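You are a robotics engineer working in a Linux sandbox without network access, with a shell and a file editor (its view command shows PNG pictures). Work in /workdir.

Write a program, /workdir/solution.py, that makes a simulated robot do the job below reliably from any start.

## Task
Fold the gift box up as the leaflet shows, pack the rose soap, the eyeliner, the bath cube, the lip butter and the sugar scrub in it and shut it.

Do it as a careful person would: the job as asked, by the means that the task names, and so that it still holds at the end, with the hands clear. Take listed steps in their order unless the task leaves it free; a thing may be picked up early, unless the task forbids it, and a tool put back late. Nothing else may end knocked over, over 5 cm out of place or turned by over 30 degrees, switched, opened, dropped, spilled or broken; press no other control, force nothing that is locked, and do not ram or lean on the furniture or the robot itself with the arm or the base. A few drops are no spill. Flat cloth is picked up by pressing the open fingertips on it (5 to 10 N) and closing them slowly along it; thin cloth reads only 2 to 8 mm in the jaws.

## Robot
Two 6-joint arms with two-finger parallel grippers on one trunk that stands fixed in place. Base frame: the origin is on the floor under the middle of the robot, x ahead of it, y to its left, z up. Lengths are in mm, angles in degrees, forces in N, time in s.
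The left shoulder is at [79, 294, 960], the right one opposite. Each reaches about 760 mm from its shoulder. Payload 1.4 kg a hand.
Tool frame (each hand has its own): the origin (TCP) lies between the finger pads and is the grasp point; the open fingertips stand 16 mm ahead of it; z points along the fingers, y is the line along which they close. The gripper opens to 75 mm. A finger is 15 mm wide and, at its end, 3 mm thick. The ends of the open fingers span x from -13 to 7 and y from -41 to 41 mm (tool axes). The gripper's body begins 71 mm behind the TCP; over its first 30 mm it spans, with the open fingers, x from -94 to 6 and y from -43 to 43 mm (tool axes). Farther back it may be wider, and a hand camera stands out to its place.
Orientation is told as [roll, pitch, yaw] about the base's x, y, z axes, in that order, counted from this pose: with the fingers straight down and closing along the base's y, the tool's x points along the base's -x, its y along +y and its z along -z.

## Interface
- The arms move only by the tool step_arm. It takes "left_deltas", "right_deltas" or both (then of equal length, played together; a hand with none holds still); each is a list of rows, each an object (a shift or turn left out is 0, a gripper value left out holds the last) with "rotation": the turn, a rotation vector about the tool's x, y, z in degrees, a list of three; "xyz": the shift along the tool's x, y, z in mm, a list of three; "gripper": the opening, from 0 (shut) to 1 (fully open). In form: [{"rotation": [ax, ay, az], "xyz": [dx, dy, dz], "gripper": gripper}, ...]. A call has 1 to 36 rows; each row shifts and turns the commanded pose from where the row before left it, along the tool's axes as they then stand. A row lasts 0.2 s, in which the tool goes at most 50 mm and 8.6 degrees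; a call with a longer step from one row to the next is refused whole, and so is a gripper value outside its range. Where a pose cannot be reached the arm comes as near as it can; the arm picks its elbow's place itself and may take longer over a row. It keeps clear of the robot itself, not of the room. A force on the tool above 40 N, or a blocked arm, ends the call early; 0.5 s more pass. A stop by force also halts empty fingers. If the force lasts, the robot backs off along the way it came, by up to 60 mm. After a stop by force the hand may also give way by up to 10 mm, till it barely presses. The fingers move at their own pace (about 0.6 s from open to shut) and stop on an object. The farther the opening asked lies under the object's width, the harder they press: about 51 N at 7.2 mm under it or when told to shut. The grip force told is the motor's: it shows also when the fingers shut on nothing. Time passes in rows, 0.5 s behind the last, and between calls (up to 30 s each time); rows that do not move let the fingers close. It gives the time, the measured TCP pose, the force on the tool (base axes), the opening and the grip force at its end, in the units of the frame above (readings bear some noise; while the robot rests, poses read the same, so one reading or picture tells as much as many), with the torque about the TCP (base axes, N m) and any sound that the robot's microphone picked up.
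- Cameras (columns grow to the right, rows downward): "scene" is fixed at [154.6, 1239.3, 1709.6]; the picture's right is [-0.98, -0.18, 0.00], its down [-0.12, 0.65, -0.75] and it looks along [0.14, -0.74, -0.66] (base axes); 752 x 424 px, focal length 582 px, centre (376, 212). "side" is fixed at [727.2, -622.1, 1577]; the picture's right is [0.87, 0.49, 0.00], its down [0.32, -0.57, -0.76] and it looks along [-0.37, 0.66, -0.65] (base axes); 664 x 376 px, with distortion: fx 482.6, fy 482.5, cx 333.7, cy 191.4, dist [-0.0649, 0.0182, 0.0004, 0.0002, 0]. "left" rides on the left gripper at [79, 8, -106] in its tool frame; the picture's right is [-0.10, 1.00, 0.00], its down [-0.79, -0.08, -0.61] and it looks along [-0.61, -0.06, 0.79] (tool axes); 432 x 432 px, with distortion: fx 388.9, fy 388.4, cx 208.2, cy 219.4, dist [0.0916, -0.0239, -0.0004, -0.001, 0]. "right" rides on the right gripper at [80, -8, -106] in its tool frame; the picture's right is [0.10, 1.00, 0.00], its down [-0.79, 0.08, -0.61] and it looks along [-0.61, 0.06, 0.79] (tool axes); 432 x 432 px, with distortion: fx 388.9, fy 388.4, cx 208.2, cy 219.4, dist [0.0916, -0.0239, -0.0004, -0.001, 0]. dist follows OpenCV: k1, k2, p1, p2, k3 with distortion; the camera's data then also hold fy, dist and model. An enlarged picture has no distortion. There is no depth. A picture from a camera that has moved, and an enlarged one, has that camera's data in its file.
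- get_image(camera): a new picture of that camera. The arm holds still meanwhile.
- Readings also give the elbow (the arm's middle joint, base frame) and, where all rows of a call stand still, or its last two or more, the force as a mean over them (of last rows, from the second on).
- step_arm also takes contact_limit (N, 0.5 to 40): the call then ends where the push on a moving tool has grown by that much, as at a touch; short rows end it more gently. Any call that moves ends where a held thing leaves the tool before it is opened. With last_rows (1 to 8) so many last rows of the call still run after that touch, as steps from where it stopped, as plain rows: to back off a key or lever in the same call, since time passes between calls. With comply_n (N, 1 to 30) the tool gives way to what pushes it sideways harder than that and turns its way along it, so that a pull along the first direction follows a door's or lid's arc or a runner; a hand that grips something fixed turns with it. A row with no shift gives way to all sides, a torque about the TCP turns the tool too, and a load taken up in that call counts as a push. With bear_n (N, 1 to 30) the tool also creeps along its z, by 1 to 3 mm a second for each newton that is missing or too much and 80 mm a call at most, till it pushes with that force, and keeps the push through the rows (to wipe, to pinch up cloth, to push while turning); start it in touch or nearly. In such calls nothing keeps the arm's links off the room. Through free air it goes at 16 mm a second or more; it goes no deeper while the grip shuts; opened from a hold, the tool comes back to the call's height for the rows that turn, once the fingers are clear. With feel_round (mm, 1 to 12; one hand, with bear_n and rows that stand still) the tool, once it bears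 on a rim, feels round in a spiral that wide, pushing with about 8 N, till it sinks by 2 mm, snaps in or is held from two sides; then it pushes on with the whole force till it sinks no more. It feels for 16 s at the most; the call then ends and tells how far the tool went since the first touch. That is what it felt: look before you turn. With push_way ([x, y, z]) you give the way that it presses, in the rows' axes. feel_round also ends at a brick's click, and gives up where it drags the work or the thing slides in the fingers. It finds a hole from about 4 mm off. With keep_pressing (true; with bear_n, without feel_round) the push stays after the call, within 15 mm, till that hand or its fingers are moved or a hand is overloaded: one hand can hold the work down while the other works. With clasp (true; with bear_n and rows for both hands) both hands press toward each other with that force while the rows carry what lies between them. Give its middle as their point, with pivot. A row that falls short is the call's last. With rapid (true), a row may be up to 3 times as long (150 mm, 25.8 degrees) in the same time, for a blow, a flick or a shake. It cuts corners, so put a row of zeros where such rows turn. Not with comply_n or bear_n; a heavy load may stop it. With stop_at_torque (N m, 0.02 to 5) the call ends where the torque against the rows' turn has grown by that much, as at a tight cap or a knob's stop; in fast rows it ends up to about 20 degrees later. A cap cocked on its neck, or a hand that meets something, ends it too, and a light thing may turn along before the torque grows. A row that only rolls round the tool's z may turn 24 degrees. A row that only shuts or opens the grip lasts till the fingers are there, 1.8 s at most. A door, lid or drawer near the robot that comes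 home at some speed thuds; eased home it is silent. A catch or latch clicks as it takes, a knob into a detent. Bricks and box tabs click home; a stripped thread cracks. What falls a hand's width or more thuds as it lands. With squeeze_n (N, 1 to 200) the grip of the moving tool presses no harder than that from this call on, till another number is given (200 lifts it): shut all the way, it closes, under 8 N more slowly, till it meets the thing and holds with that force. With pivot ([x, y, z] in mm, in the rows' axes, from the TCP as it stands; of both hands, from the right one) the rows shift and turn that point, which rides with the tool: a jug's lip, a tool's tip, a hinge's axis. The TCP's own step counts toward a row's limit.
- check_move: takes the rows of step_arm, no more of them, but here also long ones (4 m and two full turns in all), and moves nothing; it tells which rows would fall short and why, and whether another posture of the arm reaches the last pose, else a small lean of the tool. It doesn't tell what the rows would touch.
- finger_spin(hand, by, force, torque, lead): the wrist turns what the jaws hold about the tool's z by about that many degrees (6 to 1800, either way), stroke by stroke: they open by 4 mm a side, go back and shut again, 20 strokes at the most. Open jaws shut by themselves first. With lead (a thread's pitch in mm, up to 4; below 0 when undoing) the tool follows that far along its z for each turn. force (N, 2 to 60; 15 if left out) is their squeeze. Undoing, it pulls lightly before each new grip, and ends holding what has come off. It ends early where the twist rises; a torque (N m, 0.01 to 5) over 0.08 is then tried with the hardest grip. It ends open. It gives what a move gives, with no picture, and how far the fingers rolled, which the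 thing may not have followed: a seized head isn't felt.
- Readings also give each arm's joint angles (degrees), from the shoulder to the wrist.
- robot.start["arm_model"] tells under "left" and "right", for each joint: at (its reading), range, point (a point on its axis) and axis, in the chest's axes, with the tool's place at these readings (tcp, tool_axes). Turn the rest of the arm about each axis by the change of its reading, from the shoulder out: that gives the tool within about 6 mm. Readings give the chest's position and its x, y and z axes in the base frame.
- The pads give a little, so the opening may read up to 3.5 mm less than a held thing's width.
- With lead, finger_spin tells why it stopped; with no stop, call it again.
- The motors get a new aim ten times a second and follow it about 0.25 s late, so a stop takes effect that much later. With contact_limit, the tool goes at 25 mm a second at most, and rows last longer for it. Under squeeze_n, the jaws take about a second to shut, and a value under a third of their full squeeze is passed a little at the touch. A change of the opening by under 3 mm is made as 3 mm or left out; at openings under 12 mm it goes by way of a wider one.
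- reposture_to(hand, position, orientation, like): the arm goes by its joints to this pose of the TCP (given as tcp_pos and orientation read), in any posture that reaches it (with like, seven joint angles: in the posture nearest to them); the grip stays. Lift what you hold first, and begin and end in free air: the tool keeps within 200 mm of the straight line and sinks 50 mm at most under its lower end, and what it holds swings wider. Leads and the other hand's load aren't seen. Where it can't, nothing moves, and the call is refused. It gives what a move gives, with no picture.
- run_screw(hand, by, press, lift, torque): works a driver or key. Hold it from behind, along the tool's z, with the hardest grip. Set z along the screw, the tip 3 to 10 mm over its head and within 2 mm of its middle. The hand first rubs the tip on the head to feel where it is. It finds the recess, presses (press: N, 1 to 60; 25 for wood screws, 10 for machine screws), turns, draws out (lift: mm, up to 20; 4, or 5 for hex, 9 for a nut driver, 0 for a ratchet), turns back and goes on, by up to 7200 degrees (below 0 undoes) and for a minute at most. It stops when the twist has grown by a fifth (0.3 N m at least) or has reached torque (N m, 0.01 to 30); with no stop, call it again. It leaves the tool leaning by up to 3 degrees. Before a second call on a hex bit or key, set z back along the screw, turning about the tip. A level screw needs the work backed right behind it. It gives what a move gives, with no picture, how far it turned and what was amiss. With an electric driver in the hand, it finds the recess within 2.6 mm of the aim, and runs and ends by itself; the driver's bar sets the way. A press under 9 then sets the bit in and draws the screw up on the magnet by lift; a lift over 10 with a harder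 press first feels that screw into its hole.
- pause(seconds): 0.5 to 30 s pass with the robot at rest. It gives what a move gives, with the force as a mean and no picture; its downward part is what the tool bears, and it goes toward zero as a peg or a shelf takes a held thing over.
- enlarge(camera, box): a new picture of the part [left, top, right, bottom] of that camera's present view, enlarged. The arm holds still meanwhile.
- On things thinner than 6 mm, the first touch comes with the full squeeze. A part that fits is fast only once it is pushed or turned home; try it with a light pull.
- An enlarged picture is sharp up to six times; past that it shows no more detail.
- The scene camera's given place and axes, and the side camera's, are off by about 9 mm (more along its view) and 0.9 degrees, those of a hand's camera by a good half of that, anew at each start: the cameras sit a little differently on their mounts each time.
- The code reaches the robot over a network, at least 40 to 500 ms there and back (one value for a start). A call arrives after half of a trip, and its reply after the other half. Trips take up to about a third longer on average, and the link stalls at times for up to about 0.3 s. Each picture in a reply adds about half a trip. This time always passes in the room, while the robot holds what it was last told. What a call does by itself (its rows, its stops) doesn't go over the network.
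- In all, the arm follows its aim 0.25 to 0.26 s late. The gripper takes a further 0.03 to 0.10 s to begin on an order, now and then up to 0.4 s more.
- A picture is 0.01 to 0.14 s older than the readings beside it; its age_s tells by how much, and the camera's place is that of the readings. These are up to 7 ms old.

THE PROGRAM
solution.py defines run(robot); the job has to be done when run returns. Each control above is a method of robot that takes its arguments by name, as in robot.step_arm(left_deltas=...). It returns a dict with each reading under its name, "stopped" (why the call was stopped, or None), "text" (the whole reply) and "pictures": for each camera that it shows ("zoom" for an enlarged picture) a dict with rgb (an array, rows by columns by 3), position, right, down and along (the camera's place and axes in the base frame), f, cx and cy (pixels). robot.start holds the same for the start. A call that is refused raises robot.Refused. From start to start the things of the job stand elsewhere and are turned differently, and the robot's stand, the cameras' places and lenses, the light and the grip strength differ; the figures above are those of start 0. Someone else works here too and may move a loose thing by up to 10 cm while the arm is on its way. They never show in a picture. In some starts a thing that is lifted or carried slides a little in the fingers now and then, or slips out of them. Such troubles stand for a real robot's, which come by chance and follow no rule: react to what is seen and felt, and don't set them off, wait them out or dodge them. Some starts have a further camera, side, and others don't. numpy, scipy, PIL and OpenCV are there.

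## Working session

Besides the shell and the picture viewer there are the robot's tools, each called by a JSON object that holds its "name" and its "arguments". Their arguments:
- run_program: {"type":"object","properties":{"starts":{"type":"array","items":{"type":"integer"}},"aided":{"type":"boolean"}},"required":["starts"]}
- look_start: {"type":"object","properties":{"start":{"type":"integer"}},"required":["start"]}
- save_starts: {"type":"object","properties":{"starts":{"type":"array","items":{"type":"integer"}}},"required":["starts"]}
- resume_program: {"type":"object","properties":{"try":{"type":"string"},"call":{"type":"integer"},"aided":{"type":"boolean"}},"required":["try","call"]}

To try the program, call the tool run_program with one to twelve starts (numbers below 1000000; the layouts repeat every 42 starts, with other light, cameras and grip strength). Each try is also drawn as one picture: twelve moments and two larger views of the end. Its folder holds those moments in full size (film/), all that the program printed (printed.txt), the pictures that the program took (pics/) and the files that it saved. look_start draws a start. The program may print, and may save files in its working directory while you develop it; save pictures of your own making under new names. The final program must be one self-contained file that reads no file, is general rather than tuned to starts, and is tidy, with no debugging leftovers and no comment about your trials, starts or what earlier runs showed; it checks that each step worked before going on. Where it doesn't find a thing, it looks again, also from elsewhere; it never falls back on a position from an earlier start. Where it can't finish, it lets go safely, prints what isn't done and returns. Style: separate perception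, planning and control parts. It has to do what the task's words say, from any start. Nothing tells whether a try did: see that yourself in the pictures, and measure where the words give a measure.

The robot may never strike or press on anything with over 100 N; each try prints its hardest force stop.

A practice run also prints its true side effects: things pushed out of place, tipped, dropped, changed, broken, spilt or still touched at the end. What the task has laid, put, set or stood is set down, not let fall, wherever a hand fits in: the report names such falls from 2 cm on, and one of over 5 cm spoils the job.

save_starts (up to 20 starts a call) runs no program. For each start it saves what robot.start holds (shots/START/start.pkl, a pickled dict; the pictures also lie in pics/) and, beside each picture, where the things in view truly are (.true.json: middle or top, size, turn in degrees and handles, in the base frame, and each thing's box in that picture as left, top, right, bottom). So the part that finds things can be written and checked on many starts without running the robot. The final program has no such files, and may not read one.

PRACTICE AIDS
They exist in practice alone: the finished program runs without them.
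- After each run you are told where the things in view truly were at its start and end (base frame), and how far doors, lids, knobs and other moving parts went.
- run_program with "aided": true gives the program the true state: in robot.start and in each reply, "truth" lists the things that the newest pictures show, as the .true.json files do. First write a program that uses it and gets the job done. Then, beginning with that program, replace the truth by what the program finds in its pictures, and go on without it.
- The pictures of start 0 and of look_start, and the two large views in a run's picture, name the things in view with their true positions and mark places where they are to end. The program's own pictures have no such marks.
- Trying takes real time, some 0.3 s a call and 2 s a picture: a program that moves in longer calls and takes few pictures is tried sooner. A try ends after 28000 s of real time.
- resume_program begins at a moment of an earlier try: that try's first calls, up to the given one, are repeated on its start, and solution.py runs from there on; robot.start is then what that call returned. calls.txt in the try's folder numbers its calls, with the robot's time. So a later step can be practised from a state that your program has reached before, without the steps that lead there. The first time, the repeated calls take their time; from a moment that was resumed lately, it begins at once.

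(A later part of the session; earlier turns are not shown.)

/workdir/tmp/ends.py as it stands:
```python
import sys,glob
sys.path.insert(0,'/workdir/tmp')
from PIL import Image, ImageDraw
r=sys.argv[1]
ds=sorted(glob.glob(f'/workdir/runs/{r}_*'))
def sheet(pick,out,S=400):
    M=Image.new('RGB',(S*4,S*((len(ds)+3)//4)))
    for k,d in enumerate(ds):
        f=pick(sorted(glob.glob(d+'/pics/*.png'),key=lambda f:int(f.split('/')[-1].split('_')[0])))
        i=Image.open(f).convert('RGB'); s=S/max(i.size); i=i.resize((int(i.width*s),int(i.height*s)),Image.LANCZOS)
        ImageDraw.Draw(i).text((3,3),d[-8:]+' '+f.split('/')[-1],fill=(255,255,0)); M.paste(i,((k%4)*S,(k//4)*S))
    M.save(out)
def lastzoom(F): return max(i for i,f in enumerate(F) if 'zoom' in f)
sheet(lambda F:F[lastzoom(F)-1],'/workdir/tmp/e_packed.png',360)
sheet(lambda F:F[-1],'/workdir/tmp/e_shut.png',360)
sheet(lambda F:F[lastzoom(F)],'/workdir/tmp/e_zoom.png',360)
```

{"name": "run_program", "arguments": {"starts": [760,762,773,776,777,778,784,785,788,796]}}

```text
start 760: the program ran to its end; ended at 1469 s after 740 calls; force stops 0; side effects: none; picture: runs/073_start760/film.png
truly, at the start (base frame, mm): gift box middle [408.0, 129.0, 741.0], turned 10.0 degrees; rose soap middle [372.0, -152.0, 750.0], turned -37.0 degrees; gift box inside top [408.0, 131.0, 743.0], turned 10.0 degrees; eyeliner middle [457.0, -295.0, 749.0], turned -119.0 degrees; bath cube middle [518.0, -200.0, 750.0], turned 8.0 degrees; lip butter middle [617.0, -216.0, 749.0], turned -14.0 degrees; sugar scrub middle [325.0, -222.0, 750.0], turned 90.0 degrees; gift box left front ear middle [321.0, 0.0, 741.0], turned to -0.0 degrees (shut 90.0, open 0.0); gift box left side middle [301.0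, 111.0, 741.0], turned to -0.0 degrees (shut 90.0, open 0.0); gift box front wall middle [428.0, 18.0, 741.0], turned to -0.0 degrees (shut 90.0, open 0.0); gift box wall top middle [433.0, -12.0, 741.0], turned to -0.0 degrees (shut 90.0, open 0.0); gift box inner wall middle [438.0, -41.0, 741.0], turned to -0.0 degrees (shut 90.0, open 0.0); gift box left back ear middle [282.0, 221.0, 741.0], turned to 0.0 degrees (shut 90.0, open 0.0); gift box back wall middle [388.0, 241.0, 741.0], turned to -0.0 degrees (shut 90.0, open 0.0); gift box right front ear middle [534.0, 37.0, 741.0], turned to -0.0 degrees (shut 90.0, open 0.0); gift box right side middle [514.0, 148.0, 741.0], turned to -0.0 degrees (shut 90.0, open 0.0)
truly, at the end (base frame, mm): gift box middle [391.0, 87.0, 741.0], turned 8.0 degrees; gift box inside top [390.0, 89.0, 743.0], turned 8.0 degrees; eyeliner middle [396.0, 40.0, 752.0], turned -172.0 degrees; lip butter middle [363.0, 70.0, 753.0], turned 24.0 degrees; sugar scrub middle [421.0, 82.0, 753.0], turned 98.0 degrees
truly, parts that move: gift box left front ear turns from 90 (shut) to 0 (open) degrees: -0 at the start, -8.7 to 150.1 on the way, 89.6 at the end; gift box left side turns from 90 (shut) to 0 (open) degrees: -0 at the start, -0 to 140.4 on the way, 89.6 at the end; gift box front wall turns from 90 (shut) to 0 (open) degrees: -0 at the start, -0.1 to 90.5 on the way, 89.5 at the end; gift box wall top turns from 90 (shut) to 0 (open) degrees: -0 at the start, -0 to 90.1 on the way, 88.3 at the end; gift box inner wall turns from 90 (shut) to 0 (open) degrees: -0 at the start, -0 to 121.7 on the way, 91 at the end; gift box left back ear turns from 90 (shut) to 0 (open) degrees: 0 at the start, -8.9 to 155.1 on the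 way, 89.5 at the end; gift box back wall turns from 90 (shut) to 0 (open) degrees: -0 at the start, -0.7 to 90.5 on the way, 87.6 at the end; gift box right front ear turns from 90 (shut) to 0 (open) degrees: -0 at the start, -25.3 to 154.1 on the way, 89.6 at the end
The box is folded, packed and shut.

start 762: the program ran to its end; ended at 1647 s after 712 calls; force stops 0; side effects: none; picture: runs/073_start762/film.png
truly, at the start (base frame, mm): gift box middle [420.0, 95.0, 741.0], turned 24.0 degrees; rose soap middle [494.0, -188.0, 750.0], turned 163.0 degrees; gift box inside top [419.0, 97.0, 743.0], turned 24.0 degrees; eyeliner middle [364.0, -172.0, 749.0], turned -4.0 degrees; bath cube middle [398.0, -257.0, 750.0], turned 159.0 degrees; lip butter middle [320.0, -278.0, 749.0], turned -2.0 degrees; sugar scrub middle [501.0, -297.0, 750.0], turned -154.0 degrees; gift box left side middle [321.0, 52.0, 741.0], turned to 0.0 degrees (shut 90.0, open 0.0); gift box left front ear middle [366.0, -51.0, 741.0], turned to -0.0 degrees (shut 90.0, open 0.0); gift box left back ear middle [276.0, 155.0, 741.0], turned to 0.0 degrees (shut 90.0, open 0.0); gift box front wall middle [465.0, -9.0, 741.0], turned to -0.0 degrees (shut 90.0, open 0.0); gift box back wall middle [374.0, 199.0, 741.0], turned to -0.0 degrees (shut 90.0, open 0.0); gift box wall top middle [477.0, -36.0, 741.0], turned to -0.0 degrees (shut 90.0, open 0.0); gift box inner wall middle [489.0, -63.0, 741.0], turned to -0.0 degrees (shut 90.0, open 0.0); gift box left lid wing middle [240.0, 262.0, 741.0], turned to 0.0 degrees (shut 90.0, open 0.0); gift box right side middle [519.0, 138.0, 741.0], turned to -0.0 degrees (shut 90.0, open 0.0)
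truly, at the end (base frame, mm): gift box middle [414.0, 7.0, 741.0], turned 0.0 degrees; rose soap middle [386.0, 42.0, 753.0], turned -179.0 degrees; gift box inside top [414.0, 9.0, 743.0], turned 0.0 degrees; eyeliner middle [414.0, -43.0, 752.0], turned 0.0 degrees; bath cube middle [448.0, 43.0, 753.0], turned -180.0 degrees; lip butter middle [384.0, -5.0, 753.0], turned -2.0 degrees; sugar scrub middle [444.0, -1.0, 753.0], turned -154.0 degrees
truly, parts that move: gift box left side turns from 90 (shut) to 0 (open) degrees: 0 at the start, 0 to 142.7 on the way, 89.9 at the end; gift box left front ear turns from 90 (shut) to 0 (open) degrees: -0 at the start, -17.8 to 150.9 on the way, 89.6 at the end; gift box left back ear turns from 90 (shut) to 0 (open) degrees: 0 at the start, -17.8 to 151.9 on the way, 89.5 at the end; gift box front wall turns from 90 (shut) to 0 (open) degrees: -0 at the start, -0.9 to 90.5 on the way, 89.5 at the end; gift box back wall turns from 90 (shut) to 0 (open) degrees: -0 at the start, -0.5 to 90.5 on the way, 87.7 at the end; gift box wall top turns from 90 (shut) to 0 (open) degrees: -0 at the start, -0 to 90.1 on the way, 88.4 at the end; gift box inner wall turns from 90 (shut) to 0 (open) degrees: -0 at the start, -0 to 125.6 on the way, 90.8 at the end; gift box left lid wing turns from 90 (shut) to 0 (open) degrees: 0 at the start, 0 to 160.9 on the way, 94.6 at the end
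The box is folded, packed and shut.

start 773: the program ran to its end; ended at 1684 s after 797 calls; force stops 2, the hardest at 43 N; side effects: none; picture: runs/073_start773/film.png
truly, at the start (base frame, mm): gift box middle [407.0, 90.0, 741.0], turned -27.0 degrees; rose soap middle [351.0, -172.0, 750.0], turned -142.0 degrees; gift box inside top [408.0, 91.0, 743.0], turned -27.0 degrees; eyeliner middle [511.0, -169.0, 749.0], turned 170.0 degrees; bath cube middle [454.0, -241.0, 750.0], turned 178.0 degrees; lip butter middle [623.0, -254.0, 749.0], turned 124.0 degrees; sugar scrub middle [358.0, -274.0, 750.0], turned 63.0 degrees; gift box left front ear middle [260.0, 39.0, 741.0], turned to -0.0 degrees (shut 90.0, open 0.0); gift box front wall middle [355.0, -11.0, 741.0], turned to -0.0 degrees (shut 90.0, open 0.0); gift box wall top middle [342.0, -37.0, 741.0], turned to -0.0 degrees (shut 90.0, open 0.0); gift box inner wall middle [328.0, -64.0, 741.0], turned to -0.0 degrees (shut 90.0, open 0.0); gift box left side middle [311.0, 139.0, 741.0], turned to -0.0 degrees (shut 90.0, open 0.0); gift box right front ear middle [452.0, -60.0, 741.0], turned to -0.0 degrees (shut 90.0, open 0.0); gift box right side middle [503.0, 40.0, 741.0], turned to -0.0 degrees (shut 90.0, open 0.0); gift box left back ear middle [363.0, 239.0, 741.0], turned to 0.0 degrees (shut 90.0, open 0.0); gift box back wall middle [459.0, 191.0, 741.0], turned to -0.0 degrees (shut 90.0, open 0.0)
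truly, at the end (base frame, mm): gift box middle [433.0, -59.0, 741.0], turned 27.0 degrees; rose soap middle [389.0, -41.0, 753.0], turned -153.0 degrees; gift box inside top [432.0, -57.0, 743.0], turned 27.0 degrees; eyeliner middle [457.0, -103.0, 752.0], turned -153.0 degrees; bath cube middle [446.0, -10.0, 753.0], turned -152.0 degrees; lip butter middle [409.0, -83.0, 753.0], turned -179.0 degrees; sugar scrub middle [465.0, -53.0, 753.0], turned 60.0 degrees
truly, parts that move: gift box left front ear turns from 90 (shut) to 0 (open) degrees: -0 at the start, -3 to 154.4 on the way, 89.6 at the end; gift box front wall turns from 90 (shut) to 0 (open) degrees: -0 at the start, -0.1 to 90.7 on the way, 89.5 at the end; gift box wall top turns from 90 (shut) to 0 (open) degrees: -0 at the start, -0 to 89.6 on the way, 87.8 at the end; gift box inner wall turns from 90 (shut) to 0 (open) degrees: -0 at the start, -0.2 to 122 on the way, 91.4 at the end; gift box left side turns from 90 (shut) to 0 (open) degrees: -0 at the start, -0 to 136.1 on the way, 89.6 at the end; gift box right front ear turns from 90 (shut) to 0 (open) degrees: -0 at the start, -13.6 to 151.4 on the way, 89.6 at the end; gift box right side turns from 90 (shut) to 0 (open) degrees: -0 at the start, -0 to 142.7 on the way, 89.6 at the end; gift box left back ear turns from 90 (shut) to 0 (open) degrees: 0 at the start, -3 to 157.4 on the way, 88.5 at the end
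The box is folded, packed and shut.

start 776: the program ran to its end; ended at 1331 s after 669 calls; force stops 0; side effects: none; picture: runs/073_start776/film.png
truly, at the start (base frame, mm): gift box middle [373.0, 31.0, 741.0], turned 2.0 degrees; rose soap middle [357.0, -285.0, 750.0], turned -112.0 degrees; gift box inside top [373.0, 33.0, 743.0], turned 2.0 degrees; eyeliner middle [476.0, -300.0, 749.0], turned 162.0 degrees; bath cube middle [593.0, -120.0, 750.0], turned 39.0 degrees; lip butter middle [491.0, -216.0, 749.0], turned 22.0 degrees; sugar scrub middle [563.0, 23.0, 750.0], turned 85.0 degrees; gift box left side middle [265.0, 28.0, 741.0], turned to -0.0 degrees (shut 90.0, open 0.0); gift box back wall middle [370.0, 145.0, 741.0], turned to -0.0 degrees (shut 90.0, open 0.0); gift box left back ear middle [262.0, 141.0, 741.0], turned to 0.0 degrees (shut 90.0, open 0.0); gift box right side middle [481.0, 35.0, 741.0], turned to -0.0 degrees (shut 90.0, open 0.0); gift box front wall middle [376.0, -82.0, 741.0], turned to -0.0 degrees (shut 90.0, open 0.0); gift box right back ear middle [478.0, 147.0, 741.0], turned to 0.0 degrees (shut 90.0, open 0.0); gift box left front ear middle [268.0, -84.0, 741.0], turned to -0.0 degrees (shut 90.0, open 0.0); gift box inner wall middle [378.0, -141.0, 741.0], turned to -0.0 degrees (shut 90.0, open 0.0); gift box lid middle [366.0, 253.0, 741.0], turned to 0.0 degrees (shut 90.0, open 0.0)
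truly, at the end (base frame, mm): gift box middle [373.0, 88.0, 741.0], turned 9.0 degrees; rose soap middle [339.0, 119.0, 753.0], turned -171.0 degrees; gift box inside top [372.0, 89.0, 743.0], turned 9.0 degrees; eyeliner middle [380.0, 40.0, 752.0], turned -171.0 degrees; bath cube middle [399.0, 129.0, 753.0], turned 9.0 degrees; lip butter middle [344.0, 72.0, 753.0], turned 31.0 degrees; sugar scrub middle [401.0, 83.0, 753.0], turned 153.0 degrees
truly, parts that move: gift box left side turns from 90 (shut) to 0 (open) degrees: -0 at the start, -0 to 139.5 on the way, 90 at the end; gift box back wall turns from 90 (shut) to 0 (open) degrees: -0 at the start, -0.4 to 90.5 on the way, 87.7 at the end; gift box left back ear turns from 90 (shut) to 0 (open) degrees: 0 at the start, -6.9 to 154.7 on the way, 89.5 at the end; gift box right side turns from 90 (shut) to 0 (open) degrees: -0 at the start, -0 to 149.2 on the way, 89.6 at the end; gift box front wall turns from 90 (shut) to 0 (open) degrees: -0 at the start, -0.3 to 90.5 on the way, 89.5 at the end; gift box right back ear turns from 90 (shut) to 0 (open) degrees: 0 at the start, -30.8 to 148.7 on the way, 89.5 at the end; gift box left front ear turns from 90 (shut) to 0 (open) degrees: -0 at the start, -6.7 to 151.7 on the way, 89.6 at the end; gift box inner wall turns from 90 (shut) to 0 (open) degrees: -0 at the start, -0 to 122.3 on the way, 90.9 at the end
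The box is folded, packed and shut.

start 777: the program ran to its end; ended at 1769 s after 751 calls; force stops 0; side effects: none; picture: runs/073_start777/film.png
truly, at the start (base frame, mm): gift box middle [308.0, 177.0, 741.0], turned 5.0 degrees; rose soap middle [243.0, -198.0, 750.0], turned 103.0 degrees; gift box inside top [308.0, 179.0, 743.0], turned 5.0 degrees; eyeliner middle [475.0, -122.0, 749.0], turned 175.0 degrees; bath cube middle [434.0, -67.0, 750.0], turned -98.0 degrees; lip butter middle [271.0, -96.0, 749.0], turned 163.0 degrees; sugar scrub middle [365.0, -156.0, 750.0], turned 91.0 degrees; gift box right side middle [416.0, 186.0, 741.0], turned to -0.0 degrees (shut 90.0, open 0.0); gift box front wall middle [318.0, 65.0, 741.0], turned to -0.0 degrees (shut 90.0, open 0.0); gift box right front ear middle [425.0, 74.0, 741.0], turned to -0.0 degrees (shut 90.0, open 0.0); gift box inner wall middle [322.0, 5.0, 741.0], turned to -0.0 degrees (shut 90.0, open 0.0); gift box wall top middle [320.0, 35.0, 741.0], turned to -0.0 degrees (shut 90.0, open 0.0); gift box back wall middle [299.0, 290.0, 741.0], turned to -0.0 degrees (shut 90.0, open 0.0); gift box right back ear middle [407.0, 298.0, 741.0], turned to 0.0 degrees (shut 90.0, open 0.0); gift box left side middle [201.0, 169.0, 741.0], turned to -0.0 degrees (shut 90.0, open 0.0); gift box left front ear middle [210.0, 57.0, 741.0], turned to -0.0 degrees (shut 90.0, open 0.0)
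truly, at the end (base frame, mm): gift box middle [380.0, 98.0, 741.0], turned 10.0 degrees; rose soap middle [344.0, 129.0, 753.0], turned -170.0 degrees; gift box inside top [380.0, 100.0, 743.0], turned 10.0 degrees; eyeliner middle [387.0, 52.0, 752.0], turned -170.0 degrees; bath cube middle [407.0, 142.0, 753.0], turned -81.0 degrees; lip butter middle [350.0, 81.0, 753.0], turned 172.0 degrees; sugar scrub middle [411.0, 92.0, 753.0], turned 71.0 degrees
truly, parts that move: gift box right side turns from 90 (shut) to 0 (open) degrees: -0 at the start, -0 to 148.5 on the way, 89.6 at the end; gift box front wall turns from 90 (shut) to 0 (open) degrees: -0 at the start, -1 to 90.6 on the way, 89.5 at the end; gift box right front ear turns from 90 (shut) to 0 (open) degrees: -0 at the start, -28.2 to 143.3 on the way, 89.6 at the end; gift box inner wall turns from 90 (shut) to 0 (open) degrees: -0 at the start, -0 to 125.3 on the way, 91.2 at the end; gift box wall top turns from 90 (shut) to 0 (open) degrees: -0 at the start, -0 to 89.6 on the way, 88 at the end; gift box back wall turns from 90 (shut) to 0 (open) degrees: -0 at the start, -0.5 to 90.4 on the way, 87.6 at the end; gift box right back ear turns from 90 (shut) to 0 (open) degrees: 0 at the start, -28.6 to 142.4 on the way, 85.3 at the end; gift box left side turns from 90 (shut) to 0 (open) degrees: -0 at the start, -0 to 141.6 on the way, 89.6 at the end
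The box is folded, packed and shut.

start 778: the program ran to its end; ended at 1356 s after 699 calls; force stops 0; side effects: none; picture: runs/073_start778/film.png
truly, at the start (base frame, mm): gift box middle [345.0, 311.0, 741.0], turned -27.0 degrees; rose soap middle [300.0, 55.0, 750.0], turned -74.0 degrees; gift box inside top [345.0, 313.0, 743.0], turned -27.0 degrees; eyeliner middle [303.0, -139.0, 749.0], turned 138.0 degrees; bath cube middle [521.0, -54.0, 750.0], turned 69.0 degrees; lip butter middle [469.0, 92.0, 749.0], turned 81.0 degrees; sugar scrub middle [441.0, -133.0, 750.0], turned 111.0 degrees; gift box right side middle [441.0, 262.0, 741.0], turned to -0.0 degrees (shut 90.0, open 0.0); gift box right front ear middle [389.0, 162.0, 741.0], turned to -0.0 degrees (shut 90.0, open 0.0); gift box front wall middle [293.0, 210.0, 741.0], turned to -0.0 degrees (shut 90.0, open 0.0); gift box wall top middle [279.0, 184.0, 741.0], turned to -0.0 degrees (shut 90.0, open 0.0); gift box inner wall middle [265.0, 158.0, 741.0], turned to -0.0 degrees (shut 90.0, open 0.0); gift box right back ear middle [492.0, 362.0, 741.0], turned to 0.0 degrees (shut 90.0, open 0.0); gift box left side middle [248.0, 361.0, 741.0], turned to -0.0 degrees (shut 90.0, open 0.0); gift box left front ear middle [197.0, 260.0, 741.0], turned to -0.0 degrees (shut 90.0, open 0.0); gift box back wall middle [396.0, 412.0, 741.0], turned to -0.0 degrees (shut 90.0, open 0.0)
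truly, at the end (base frame, mm): gift box middle [377.0, 89.0, 741.0], turned 9.0 degrees; rose soap middle [343.0, 120.0, 753.0], turned -171.0 degrees; gift box inside top [377.0, 91.0, 743.0], turned 9.0 degrees; eyeliner middle [383.0, 40.0, 752.0], turned -171.0 degrees; bath cube middle [405.0, 131.0, 753.0], turned 10.0 degrees; lip butter middle [349.0, 73.0, 753.0], turned 137.0 degrees; sugar scrub middle [407.0, 87.0, 753.0], turned 105.0 degrees
truly, parts that move: gift box right side turns from 90 (shut) to 0 (open) degrees: -0 at the start, -0 to 145.6 on the way, 89 at the end; gift box right front ear turns from 90 (shut) to 0 (open) degrees: -0 at the start, -20.8 to 153.5 on the way, 89.6 at the end; gift box front wall turns from 90 (shut) to 0 (open) degrees: -0 at the start, -0.1 to 90.5 on the way, 89.5 at the end; gift box wall top turns from 90 (shut) to 0 (open) degrees: -0 at the start, -0 to 89.4 on the way, 88.7 at the end; gift box inner wall turns from 90 (shut) to 0 (open) degrees: -0 at the start, -0.2 to 125.2 on the way, 90.5 at the end; gift box right back ear turns from 90 (shut) to 0 (open) degrees: 0 at the start, -21.1 to 148.3 on the way, 84.5 at the end; gift box left side turns from 90 (shut) to 0 (open) degrees: -0 at the start, -0 to 141.4 on the way, 89.6 at the end; gift box left front ear turns from 90 (shut) to 0 (open) degrees: -0 at the start, -10.9 to 150.2 on the way, 89.6 at the end
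The box is folded, packed and shut.

start 784: the program ran to its end; ended at 1513 s after 695 calls; force stops 0; side effects: none; picture: runs/073_start784/film.png
truly, at the start (base frame, mm): gift box middle [392.0, 109.0, 741.0], turned -7.0 degrees; rose soap middle [429.0, -223.0, 750.0], turned -128.0 degrees; gift box inside top [392.0, 110.0, 743.0], turned -7.0 degrees; eyeliner middle [626.0, -139.0, 749.0], turned -136.0 degrees; bath cube middle [538.0, -172.0, 750.0], turned 163.0 degrees; lip butter middle [353.0, -156.0, 749.0], turned 66.0 degrees; sugar scrub middle [634.0, -308.0, 750.0], turned 85.0 degrees; gift box left side middle [285.0, 121.0, 741.0], turned to -0.0 degrees (shut 90.0, open 0.0); gift box left front ear middle [272.0, 9.0, 741.0], turned to -0.0 degrees (shut 90.0, open 0.0); gift box front wall middle [379.0, -4.0, 741.0], turned to -0.0 degrees (shut 90.0, open 0.0); gift box wall top middle [376.0, -34.0, 741.0], turned to -0.0 degrees (shut 90.0, open 0.0); gift box inner wall middle [372.0, -63.0, 741.0], turned to -0.0 degrees (shut 90.0, open 0.0); gift box left back ear middle [298.0, 233.0, 741.0], turned to 0.0 degrees (shut 90.0, open 0.0); gift box back wall middle [405.0, 221.0, 741.0], turned to -0.0 degrees (shut 90.0, open 0.0); gift box right side middle [500.0, 96.0, 741.0], turned to -0.0 degrees (shut 90.0, open 0.0); gift box right front ear middle [487.0, -16.0, 741.0], turned to -0.0 degrees (shut 90.0, open 0.0)
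truly, at the end (base frame, mm): gift box middle [417.0, 49.0, 741.0], turned 0.0 degrees; rose soap middle [390.0, 88.0, 753.0], turned 179.0 degrees; gift box inside top [417.0, 50.0, 743.0], turned 0.0 degrees; eyeliner middle [419.0, 1.0, 752.0], turned 180.0 degrees; bath cube middle [453.0, 87.0, 753.0], turned 179.0 degrees; lip butter middle [387.0, 39.0, 753.0], turned 65.0 degrees
truly, parts that move: gift box left side turns from 90 (shut) to 0 (open) degrees: -0 at the start, -0 to 137.3 on the way, 89.6 at the end; gift box left front ear turns from 90 (shut) to 0 (open) degrees: -0 at the start, -3.9 to 159.9 on the way, 89.6 at the end; gift box front wall turns from 90 (shut) to 0 (open) degrees: -0 at the start, -0.1 to 91 on the way, 89.5 at the end; gift box wall top turns from 90 (shut) to 0 (open) degrees: -0 at the start, -0.1 to 89.6 on the way, 88.3 at the end; gift box inner wall turns from 90 (shut) to 0 (open) degrees: -0 at the start, -0 to 124.9 on the way, 90.9 at the end; gift box left back ear turns from 90 (shut) to 0 (open) degrees: 0 at the start, -3.9 to 155.7 on the way, 88.1 at the end; gift box back wall turns from 90 (shut) to 0 (open) degrees: -0 at the start, -0.4 to 88.4 on the way, 88.4 at the end; gift box right side turns from 90 (shut) to 0 (open) degrees: -0 at the start, -0 to 143 on the way, 89.6 at the end
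The box is folded, packed and shut.

start 785: the program ran to its end; ended at 1382 s after 745 calls; force stops 0; side effects: none; picture: runs/073_start785/film.png
truly, at the start (base frame, mm): gift box middle [366.0, 305.0, 741.0], turned -12.0 degrees; rose soap middle [277.0, 18.0, 750.0], turned 60.0 degrees; gift box inside top [367.0, 307.0, 743.0], turned -12.0 degrees; eyeliner middle [442.0, -94.0, 749.0], turned 14.0 degrees; bath cube middle [390.0, -14.0, 750.0], turned 81.0 degrees; lip butter middle [267.0, -140.0, 749.0], turned 36.0 degrees; sugar scrub middle [543.0, -161.0, 750.0], turned 157.0 degrees; gift box front wall middle [343.0, 194.0, 741.0], turned to -0.0 degrees (shut 90.0, open 0.0); gift box wall top middle [337.0, 165.0, 741.0], turned to -0.0 degrees (shut 90.0, open 0.0); gift box inner wall middle [331.0, 136.0, 741.0], turned to -0.0 degrees (shut 90.0, open 0.0); gift box left front ear middle [237.0, 217.0, 741.0], turned to -0.0 degrees (shut 90.0, open 0.0); gift box right front ear middle [449.0, 173.0, 741.0], turned to -0.0 degrees (shut 90.0, open 0.0); gift box left side middle [261.0, 328.0, 741.0], turned to -0.0 degrees (shut 90.0, open 0.0); gift box right side middle [472.0, 283.0, 741.0], turned to -0.0 degrees (shut 90.0, open 0.0); gift box back wall middle [390.0, 416.0, 741.0], turned to -0.0 degrees (shut 90.0, open 0.0); gift box left back ear middle [284.0, 438.0, 741.0], turned to 0.0 degrees (shut 90.0, open 0.0)
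truly, at the end (base frame, mm): gift box middle [367.0, 88.0, 741.0], turned 10.0 degrees; rose soap middle [332.0, 119.0, 753.0], turned 10.0 degrees; gift box inside top [367.0, 89.0, 743.0], turned 10.0 degrees; eyeliner middle [375.0, 42.0, 752.0], turned 11.0 degrees; bath cube middle [393.0, 129.0, 753.0], turned 101.0 degrees; lip butter middle [338.0, 73.0, 753.0], turned 75.0 degrees; sugar scrub middle [398.0, 81.0, 753.0], turned 167.0 degrees
truly, parts that move: gift box front wall turns from 90 (shut) to 0 (open) degrees: -0 at the start, -2.3 to 91.4 on the way, 89.5 at the end; gift box wall top turns from 90 (shut) to 0 (open) degrees: -0 at the start, -4.7 to 89.7 on the way, 88.8 at the end; gift box inner wall turns from 90 (shut) to 0 (open) degrees: -0 at the start, -0 to 121.8 on the way, 90.4 at the end; gift box left front ear turns from 90 (shut) to 0 (open) degrees: -0 at the start, -9.3 to 156.1 on the way, 89.6 at the end; gift box right front ear turns from 90 (shut) to 0 (open) degrees: -0 at the start, -6.8 to 140.8 on the way, 89.6 at the end; gift box left side turns from 90 (shut) to 0 (open) degrees: -0 at the start, -0 to 140.7 on the way, 89.6 at the end; gift box right side turns from 90 (shut) to 0 (open) degrees: -0 at the start, -0 to 139.5 on the way, 89.7 at the end; gift box back wall turns from 90 (shut) to 0 (open) degrees: -0 at the start, -0.2 to 90.5 on the way, 87.9 at the end
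The box is folded, packed and shut.

start 788: the program ran to its end; ended at 1412 s after 691 calls; force stops 0; side effects: none; picture: runs/073_start788/film.png
truly, at the start (base frame, mm): gift box middle [411.0, 189.0, 741.0], turned -25.0 degrees; rose soap middle [260.0, -108.0, 750.0], turned -77.0 degrees; gift box inside top [411.0, 191.0, 743.0], turned -25.0 degrees; eyeliner middle [354.0, -112.0, 749.0], turned -79.0 degrees; bath cube middle [501.0, -107.0, 750.0], turned -150.0 degrees; lip butter middle [382.0, -221.0, 749.0], turned -15.0 degrees; sugar scrub middle [507.0, -239.0, 750.0], turned -160.0 degrees; gift box left front ear middle [265.0, 134.0, 741.0], turned to -0.0 degrees (shut 90.0, open 0.0); gift box wall top middle [349.0, 60.0, 741.0], turned to -0.0 degrees (shut 90.0, open 0.0); gift box inner wall middle [337.0, 33.0, 741.0], turned to -0.0 degrees (shut 90.0, open 0.0); gift box front wall middle [362.0, 87.0, 741.0], turned to -0.0 degrees (shut 90.0, open 0.0); gift box left side middle [313.0, 236.0, 741.0], turned to -0.0 degrees (shut 90.0, open 0.0); gift box right front ear middle [460.0, 41.0, 741.0], turned to -0.0 degrees (shut 90.0, open 0.0); gift box right side middle [508.0, 143.0, 741.0], turned to -0.0 degrees (shut 90.0, open 0.0); gift box left back ear middle [361.0, 337.0, 741.0], turned to 0.0 degrees (shut 90.0, open 0.0); gift box back wall middle [459.0, 292.0, 741.0], turned to -0.0 degrees (shut 90.0, open 0.0)
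truly, at the end (base frame, mm): gift box middle [383.0, 86.0, 741.0], turned 10.0 degrees; rose soap middle [350.0, 120.0, 753.0], turned 9.0 degrees; gift box inside top [382.0, 88.0, 743.0], turned 10.0 degrees; eyeliner middle [391.0, 43.0, 752.0], turned 9.0 degrees; bath cube middle [411.0, 130.0, 753.0], turned -171.0 degrees; lip butter middle [357.0, 72.0, 753.0], turned -5.0 degrees; sugar scrub middle [413.0, 82.0, 753.0], turned -151.0 degrees
truly, parts that move: gift box left front ear turns from 90 (shut) to 0 (open) degrees: -0 at the start, -6.8 to 150.5 on the way, 89.6 at the end; gift box wall top turns from 90 (shut) to 0 (open) degrees: -0 at the start, -0 to 89.6 on the way, 88.7 at the end; gift box inner wall turns from 90 (shut) to 0 (open) degrees: -0 at the start, -0.1 to 123.4 on the way, 90.5 at the end; gift box front wall turns from 90 (shut) to 0 (open) degrees: -0 at the start, -0.1 to 90.9 on the way, 89.5 at the end; gift box left side turns from 90 (shut) to 0 (open) degrees: -0 at the start, -0 to 139.5 on the way, 89.6 at the end; gift box right front ear turns from 90 (shut) to 0 (open) degrees: -0 at the start, -12.7 to 150.2 on the way, 89.6 at the end; gift box right side turns from 90 (shut) to 0 (open) degrees: -0 at the start, -0 to 142.3 on the way, 89.6 at the end; gift box left back ear turns from 90 (shut) to 0 (open) degrees: 0 at the start, -7 to 152.4 on the way, 89.5 at the end
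The box is folded, packed and shut.

start 796: the program ran to its end; ended at 1598 s after 725 calls; force stops 0; side effects: none; picture: runs/073_start796/film.png
truly, at the start (base frame, mm): gift box middle [461.0, 93.0, 741.0], turned 16.0 degrees; rose soap middle [446.0, -269.0, 750.0], turned 42.0 degrees; gift box inside top [460.0, 95.0, 743.0], turned 16.0 degrees; eyeliner middle [509.0, -180.0, 749.0], turned -88.0 degrees; bath cube middle [617.0, -246.0, 750.0], turned 95.0 degrees; lip butter middle [574.0, -153.0, 749.0], turned -90.0 degrees; sugar scrub middle [554.0, -310.0, 750.0], turned 176.0 degrees; gift box left side middle [357.0, 64.0, 741.0], turned to -0.0 degrees (shut 90.0, open 0.0); gift box left back ear middle [326.0, 172.0, 741.0], turned to 0.0 degrees (shut 90.0, open 0.0); gift box left front ear middle [388.0, -45.0, 741.0], turned to -0.0 degrees (shut 90.0, open 0.0); gift box back wall middle [430.0, 202.0, 741.0], turned to -0.0 degrees (shut 90.0, open 0.0); gift box left lid wing middle [305.0, 282.0, 741.0], turned to 0.0 degrees (shut 90.0, open 0.0); gift box front wall middle [492.0, -16.0, 741.0], turned to -0.0 degrees (shut 90.0, open 0.0); gift box inner wall middle [508.0, -73.0, 741.0], turned to -0.0 degrees (shut 90.0, open 0.0); gift box wall top middle [500.0, -44.0, 741.0], turned to -0.0 degrees (shut 90.0, open 0.0); gift box lid middle [400.0, 306.0, 741.0], turned to -0.0 degrees (shut 90.0, open 0.0)
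truly, at the end (base frame, mm): gift box middle [455.0, -6.0, 741.0], turned -1.0 degrees; rose soap middle [427.0, 31.0, 753.0], turned -1.0 degrees; gift box inside top [455.0, -5.0, 743.0], turned -1.0 degrees; eyeliner middle [455.0, -53.0, 752.0], turned -1.0 degrees; bath cube middle [491.0, 31.0, 753.0], turned 88.0 degrees; lip butter middle [424.0, -15.0, 753.0], turned -61.0 degrees; sugar scrub middle [482.0, -17.0, 753.0], turned 175.0 degrees
truly, parts that move: gift box left side turns from 90 (shut) to 0 (open) degrees: -0 at the start, -0 to 142.5 on the way, 89.8 at the end; gift box left back ear turns from 90 (shut) to 0 (open) degrees: 0 at the start, -13.5 to 151 on the way, 89.5 at the end; gift box left front ear turns from 90 (shut) to 0 (open) degrees: -0 at the start, -13.3 to 150.1 on the way, 89.6 at the end; gift box back wall turns from 90 (shut) to 0 (open) degrees: -0 at the start, -0.7 to 88.5 on the way, 88.1 at the end; gift box left lid wing turns from 90 (shut) to 0 (open) degrees: 0 at the start, 0 to 146 on the way, 88.1 at the end; gift box front wall turns from 90 (shut) to 0 (open) degrees: -0 at the start, -0.1 to 90.5 on the way, 89.5 at the end; gift box inner wall turns from 90 (shut) to 0 (open) degrees: -0 at the start, -0.3 to 128.6 on the way, 89.3 at the end; gift box wall top turns from 90 (shut) to 0 (open) degrees: -0 at the start, -0 to 91.3 on the way, 89.9 at the end
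The box is folded, packed and shut.
```

```bash
cd /workdir; cmp solution.py tmp/solution_run073.py && echo same; timeout 25 python3 tmp/ends.py 073 | tail -3
```

```text
same
```

View /workdir/tmp/e_packed.png

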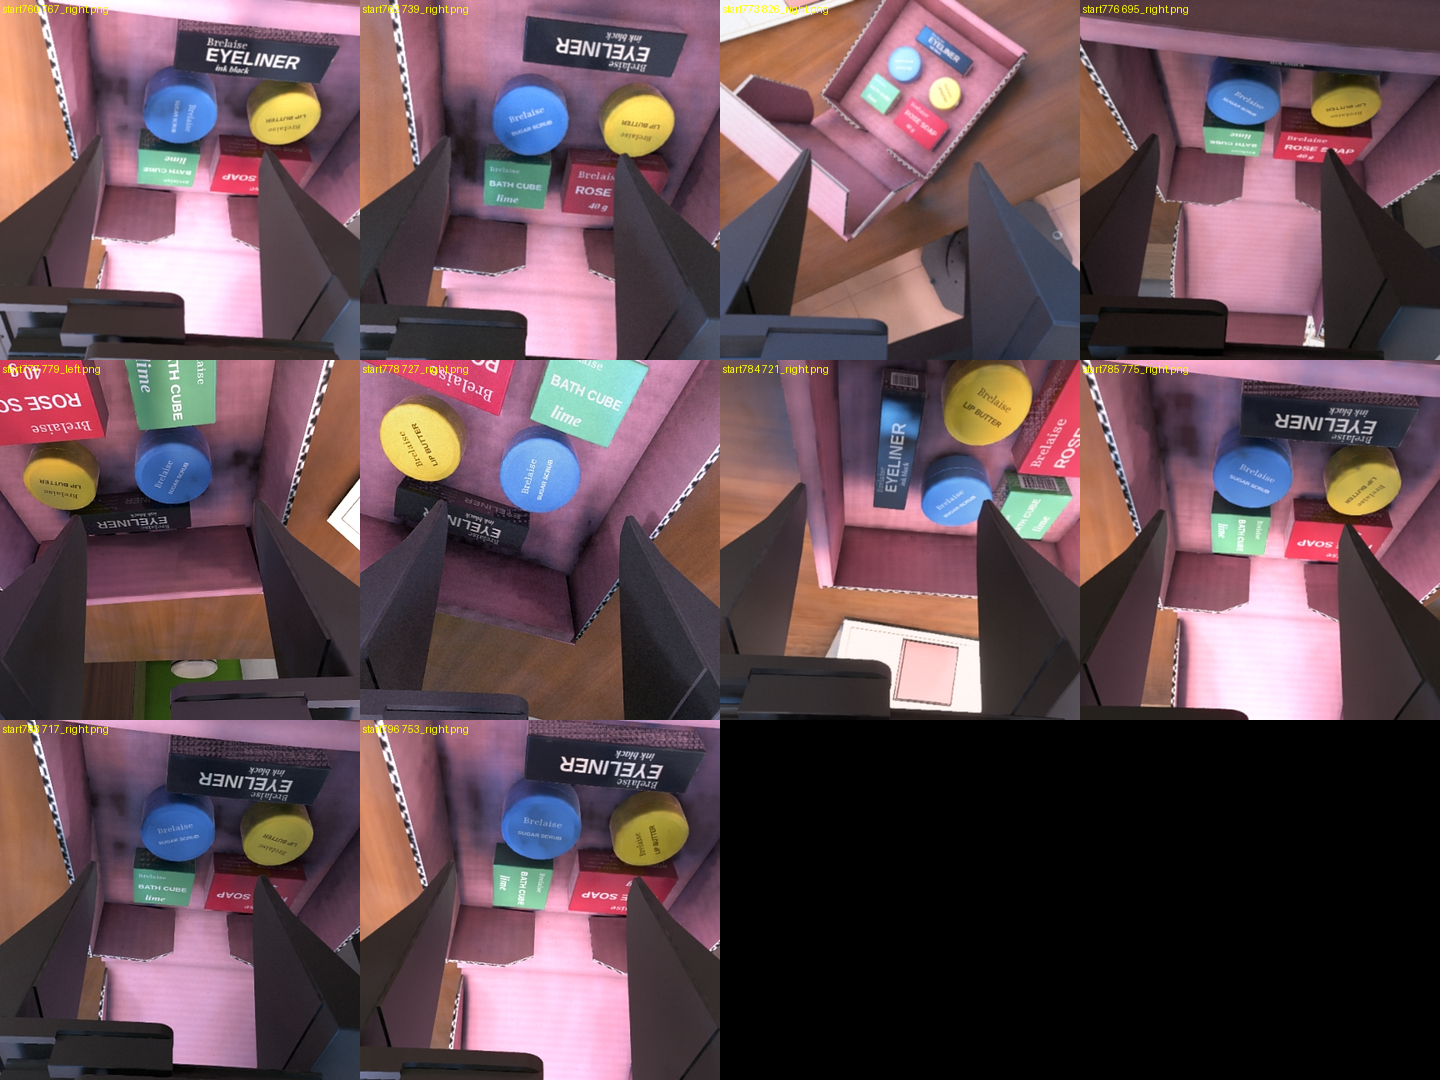

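View /workdir/tmp/e_shut.png

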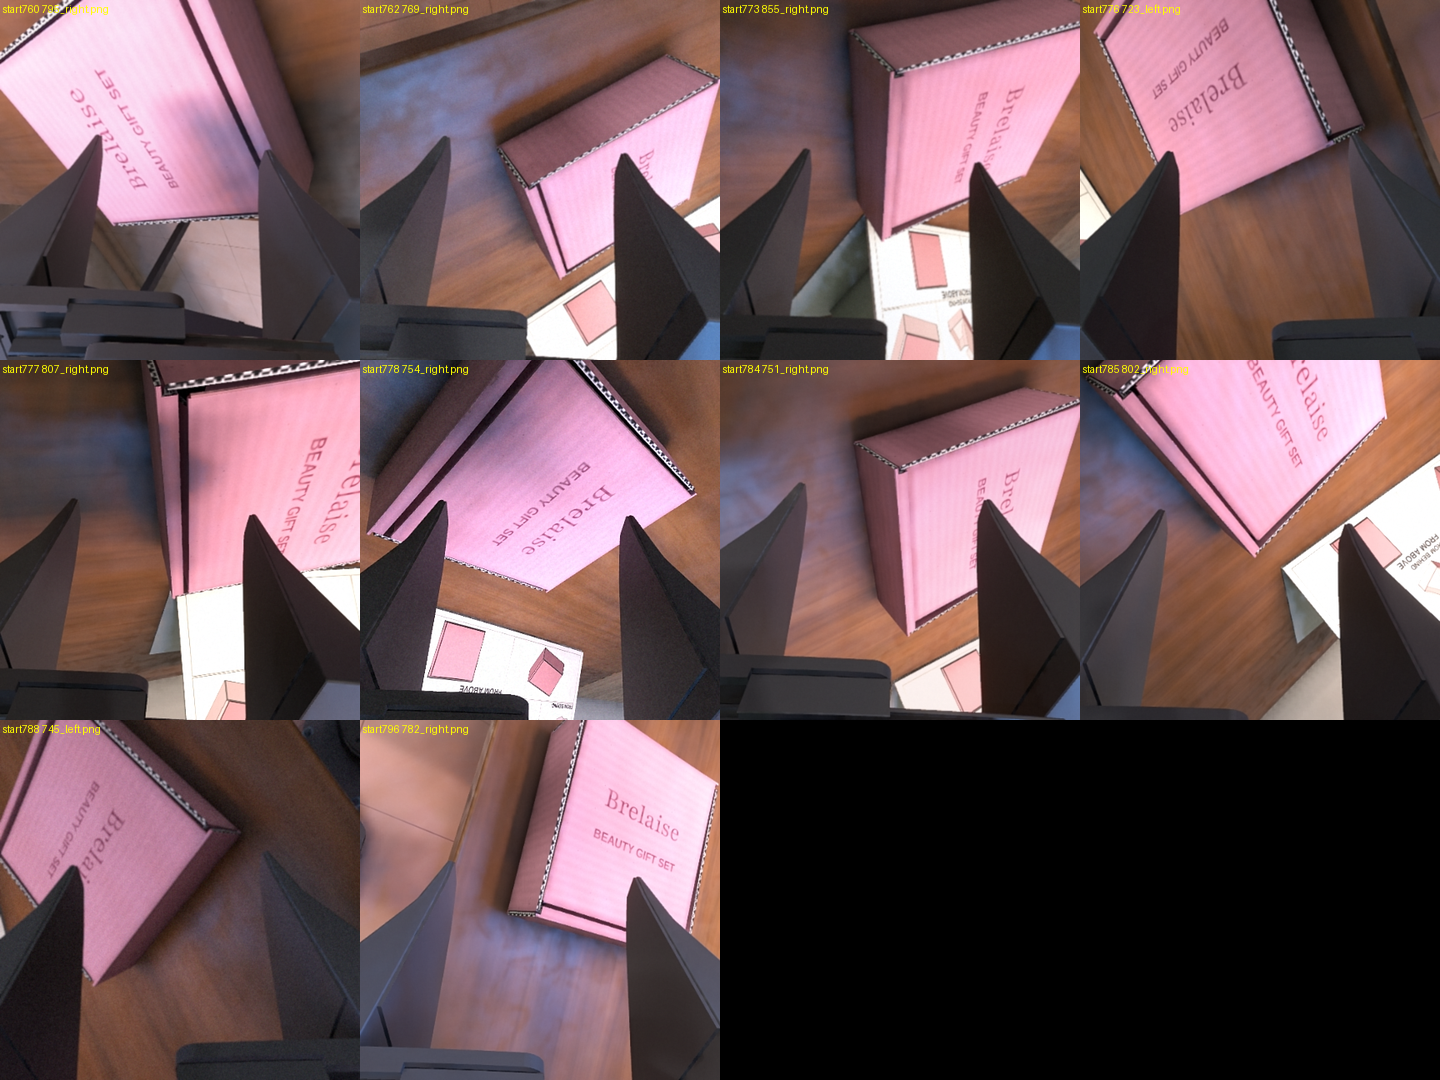

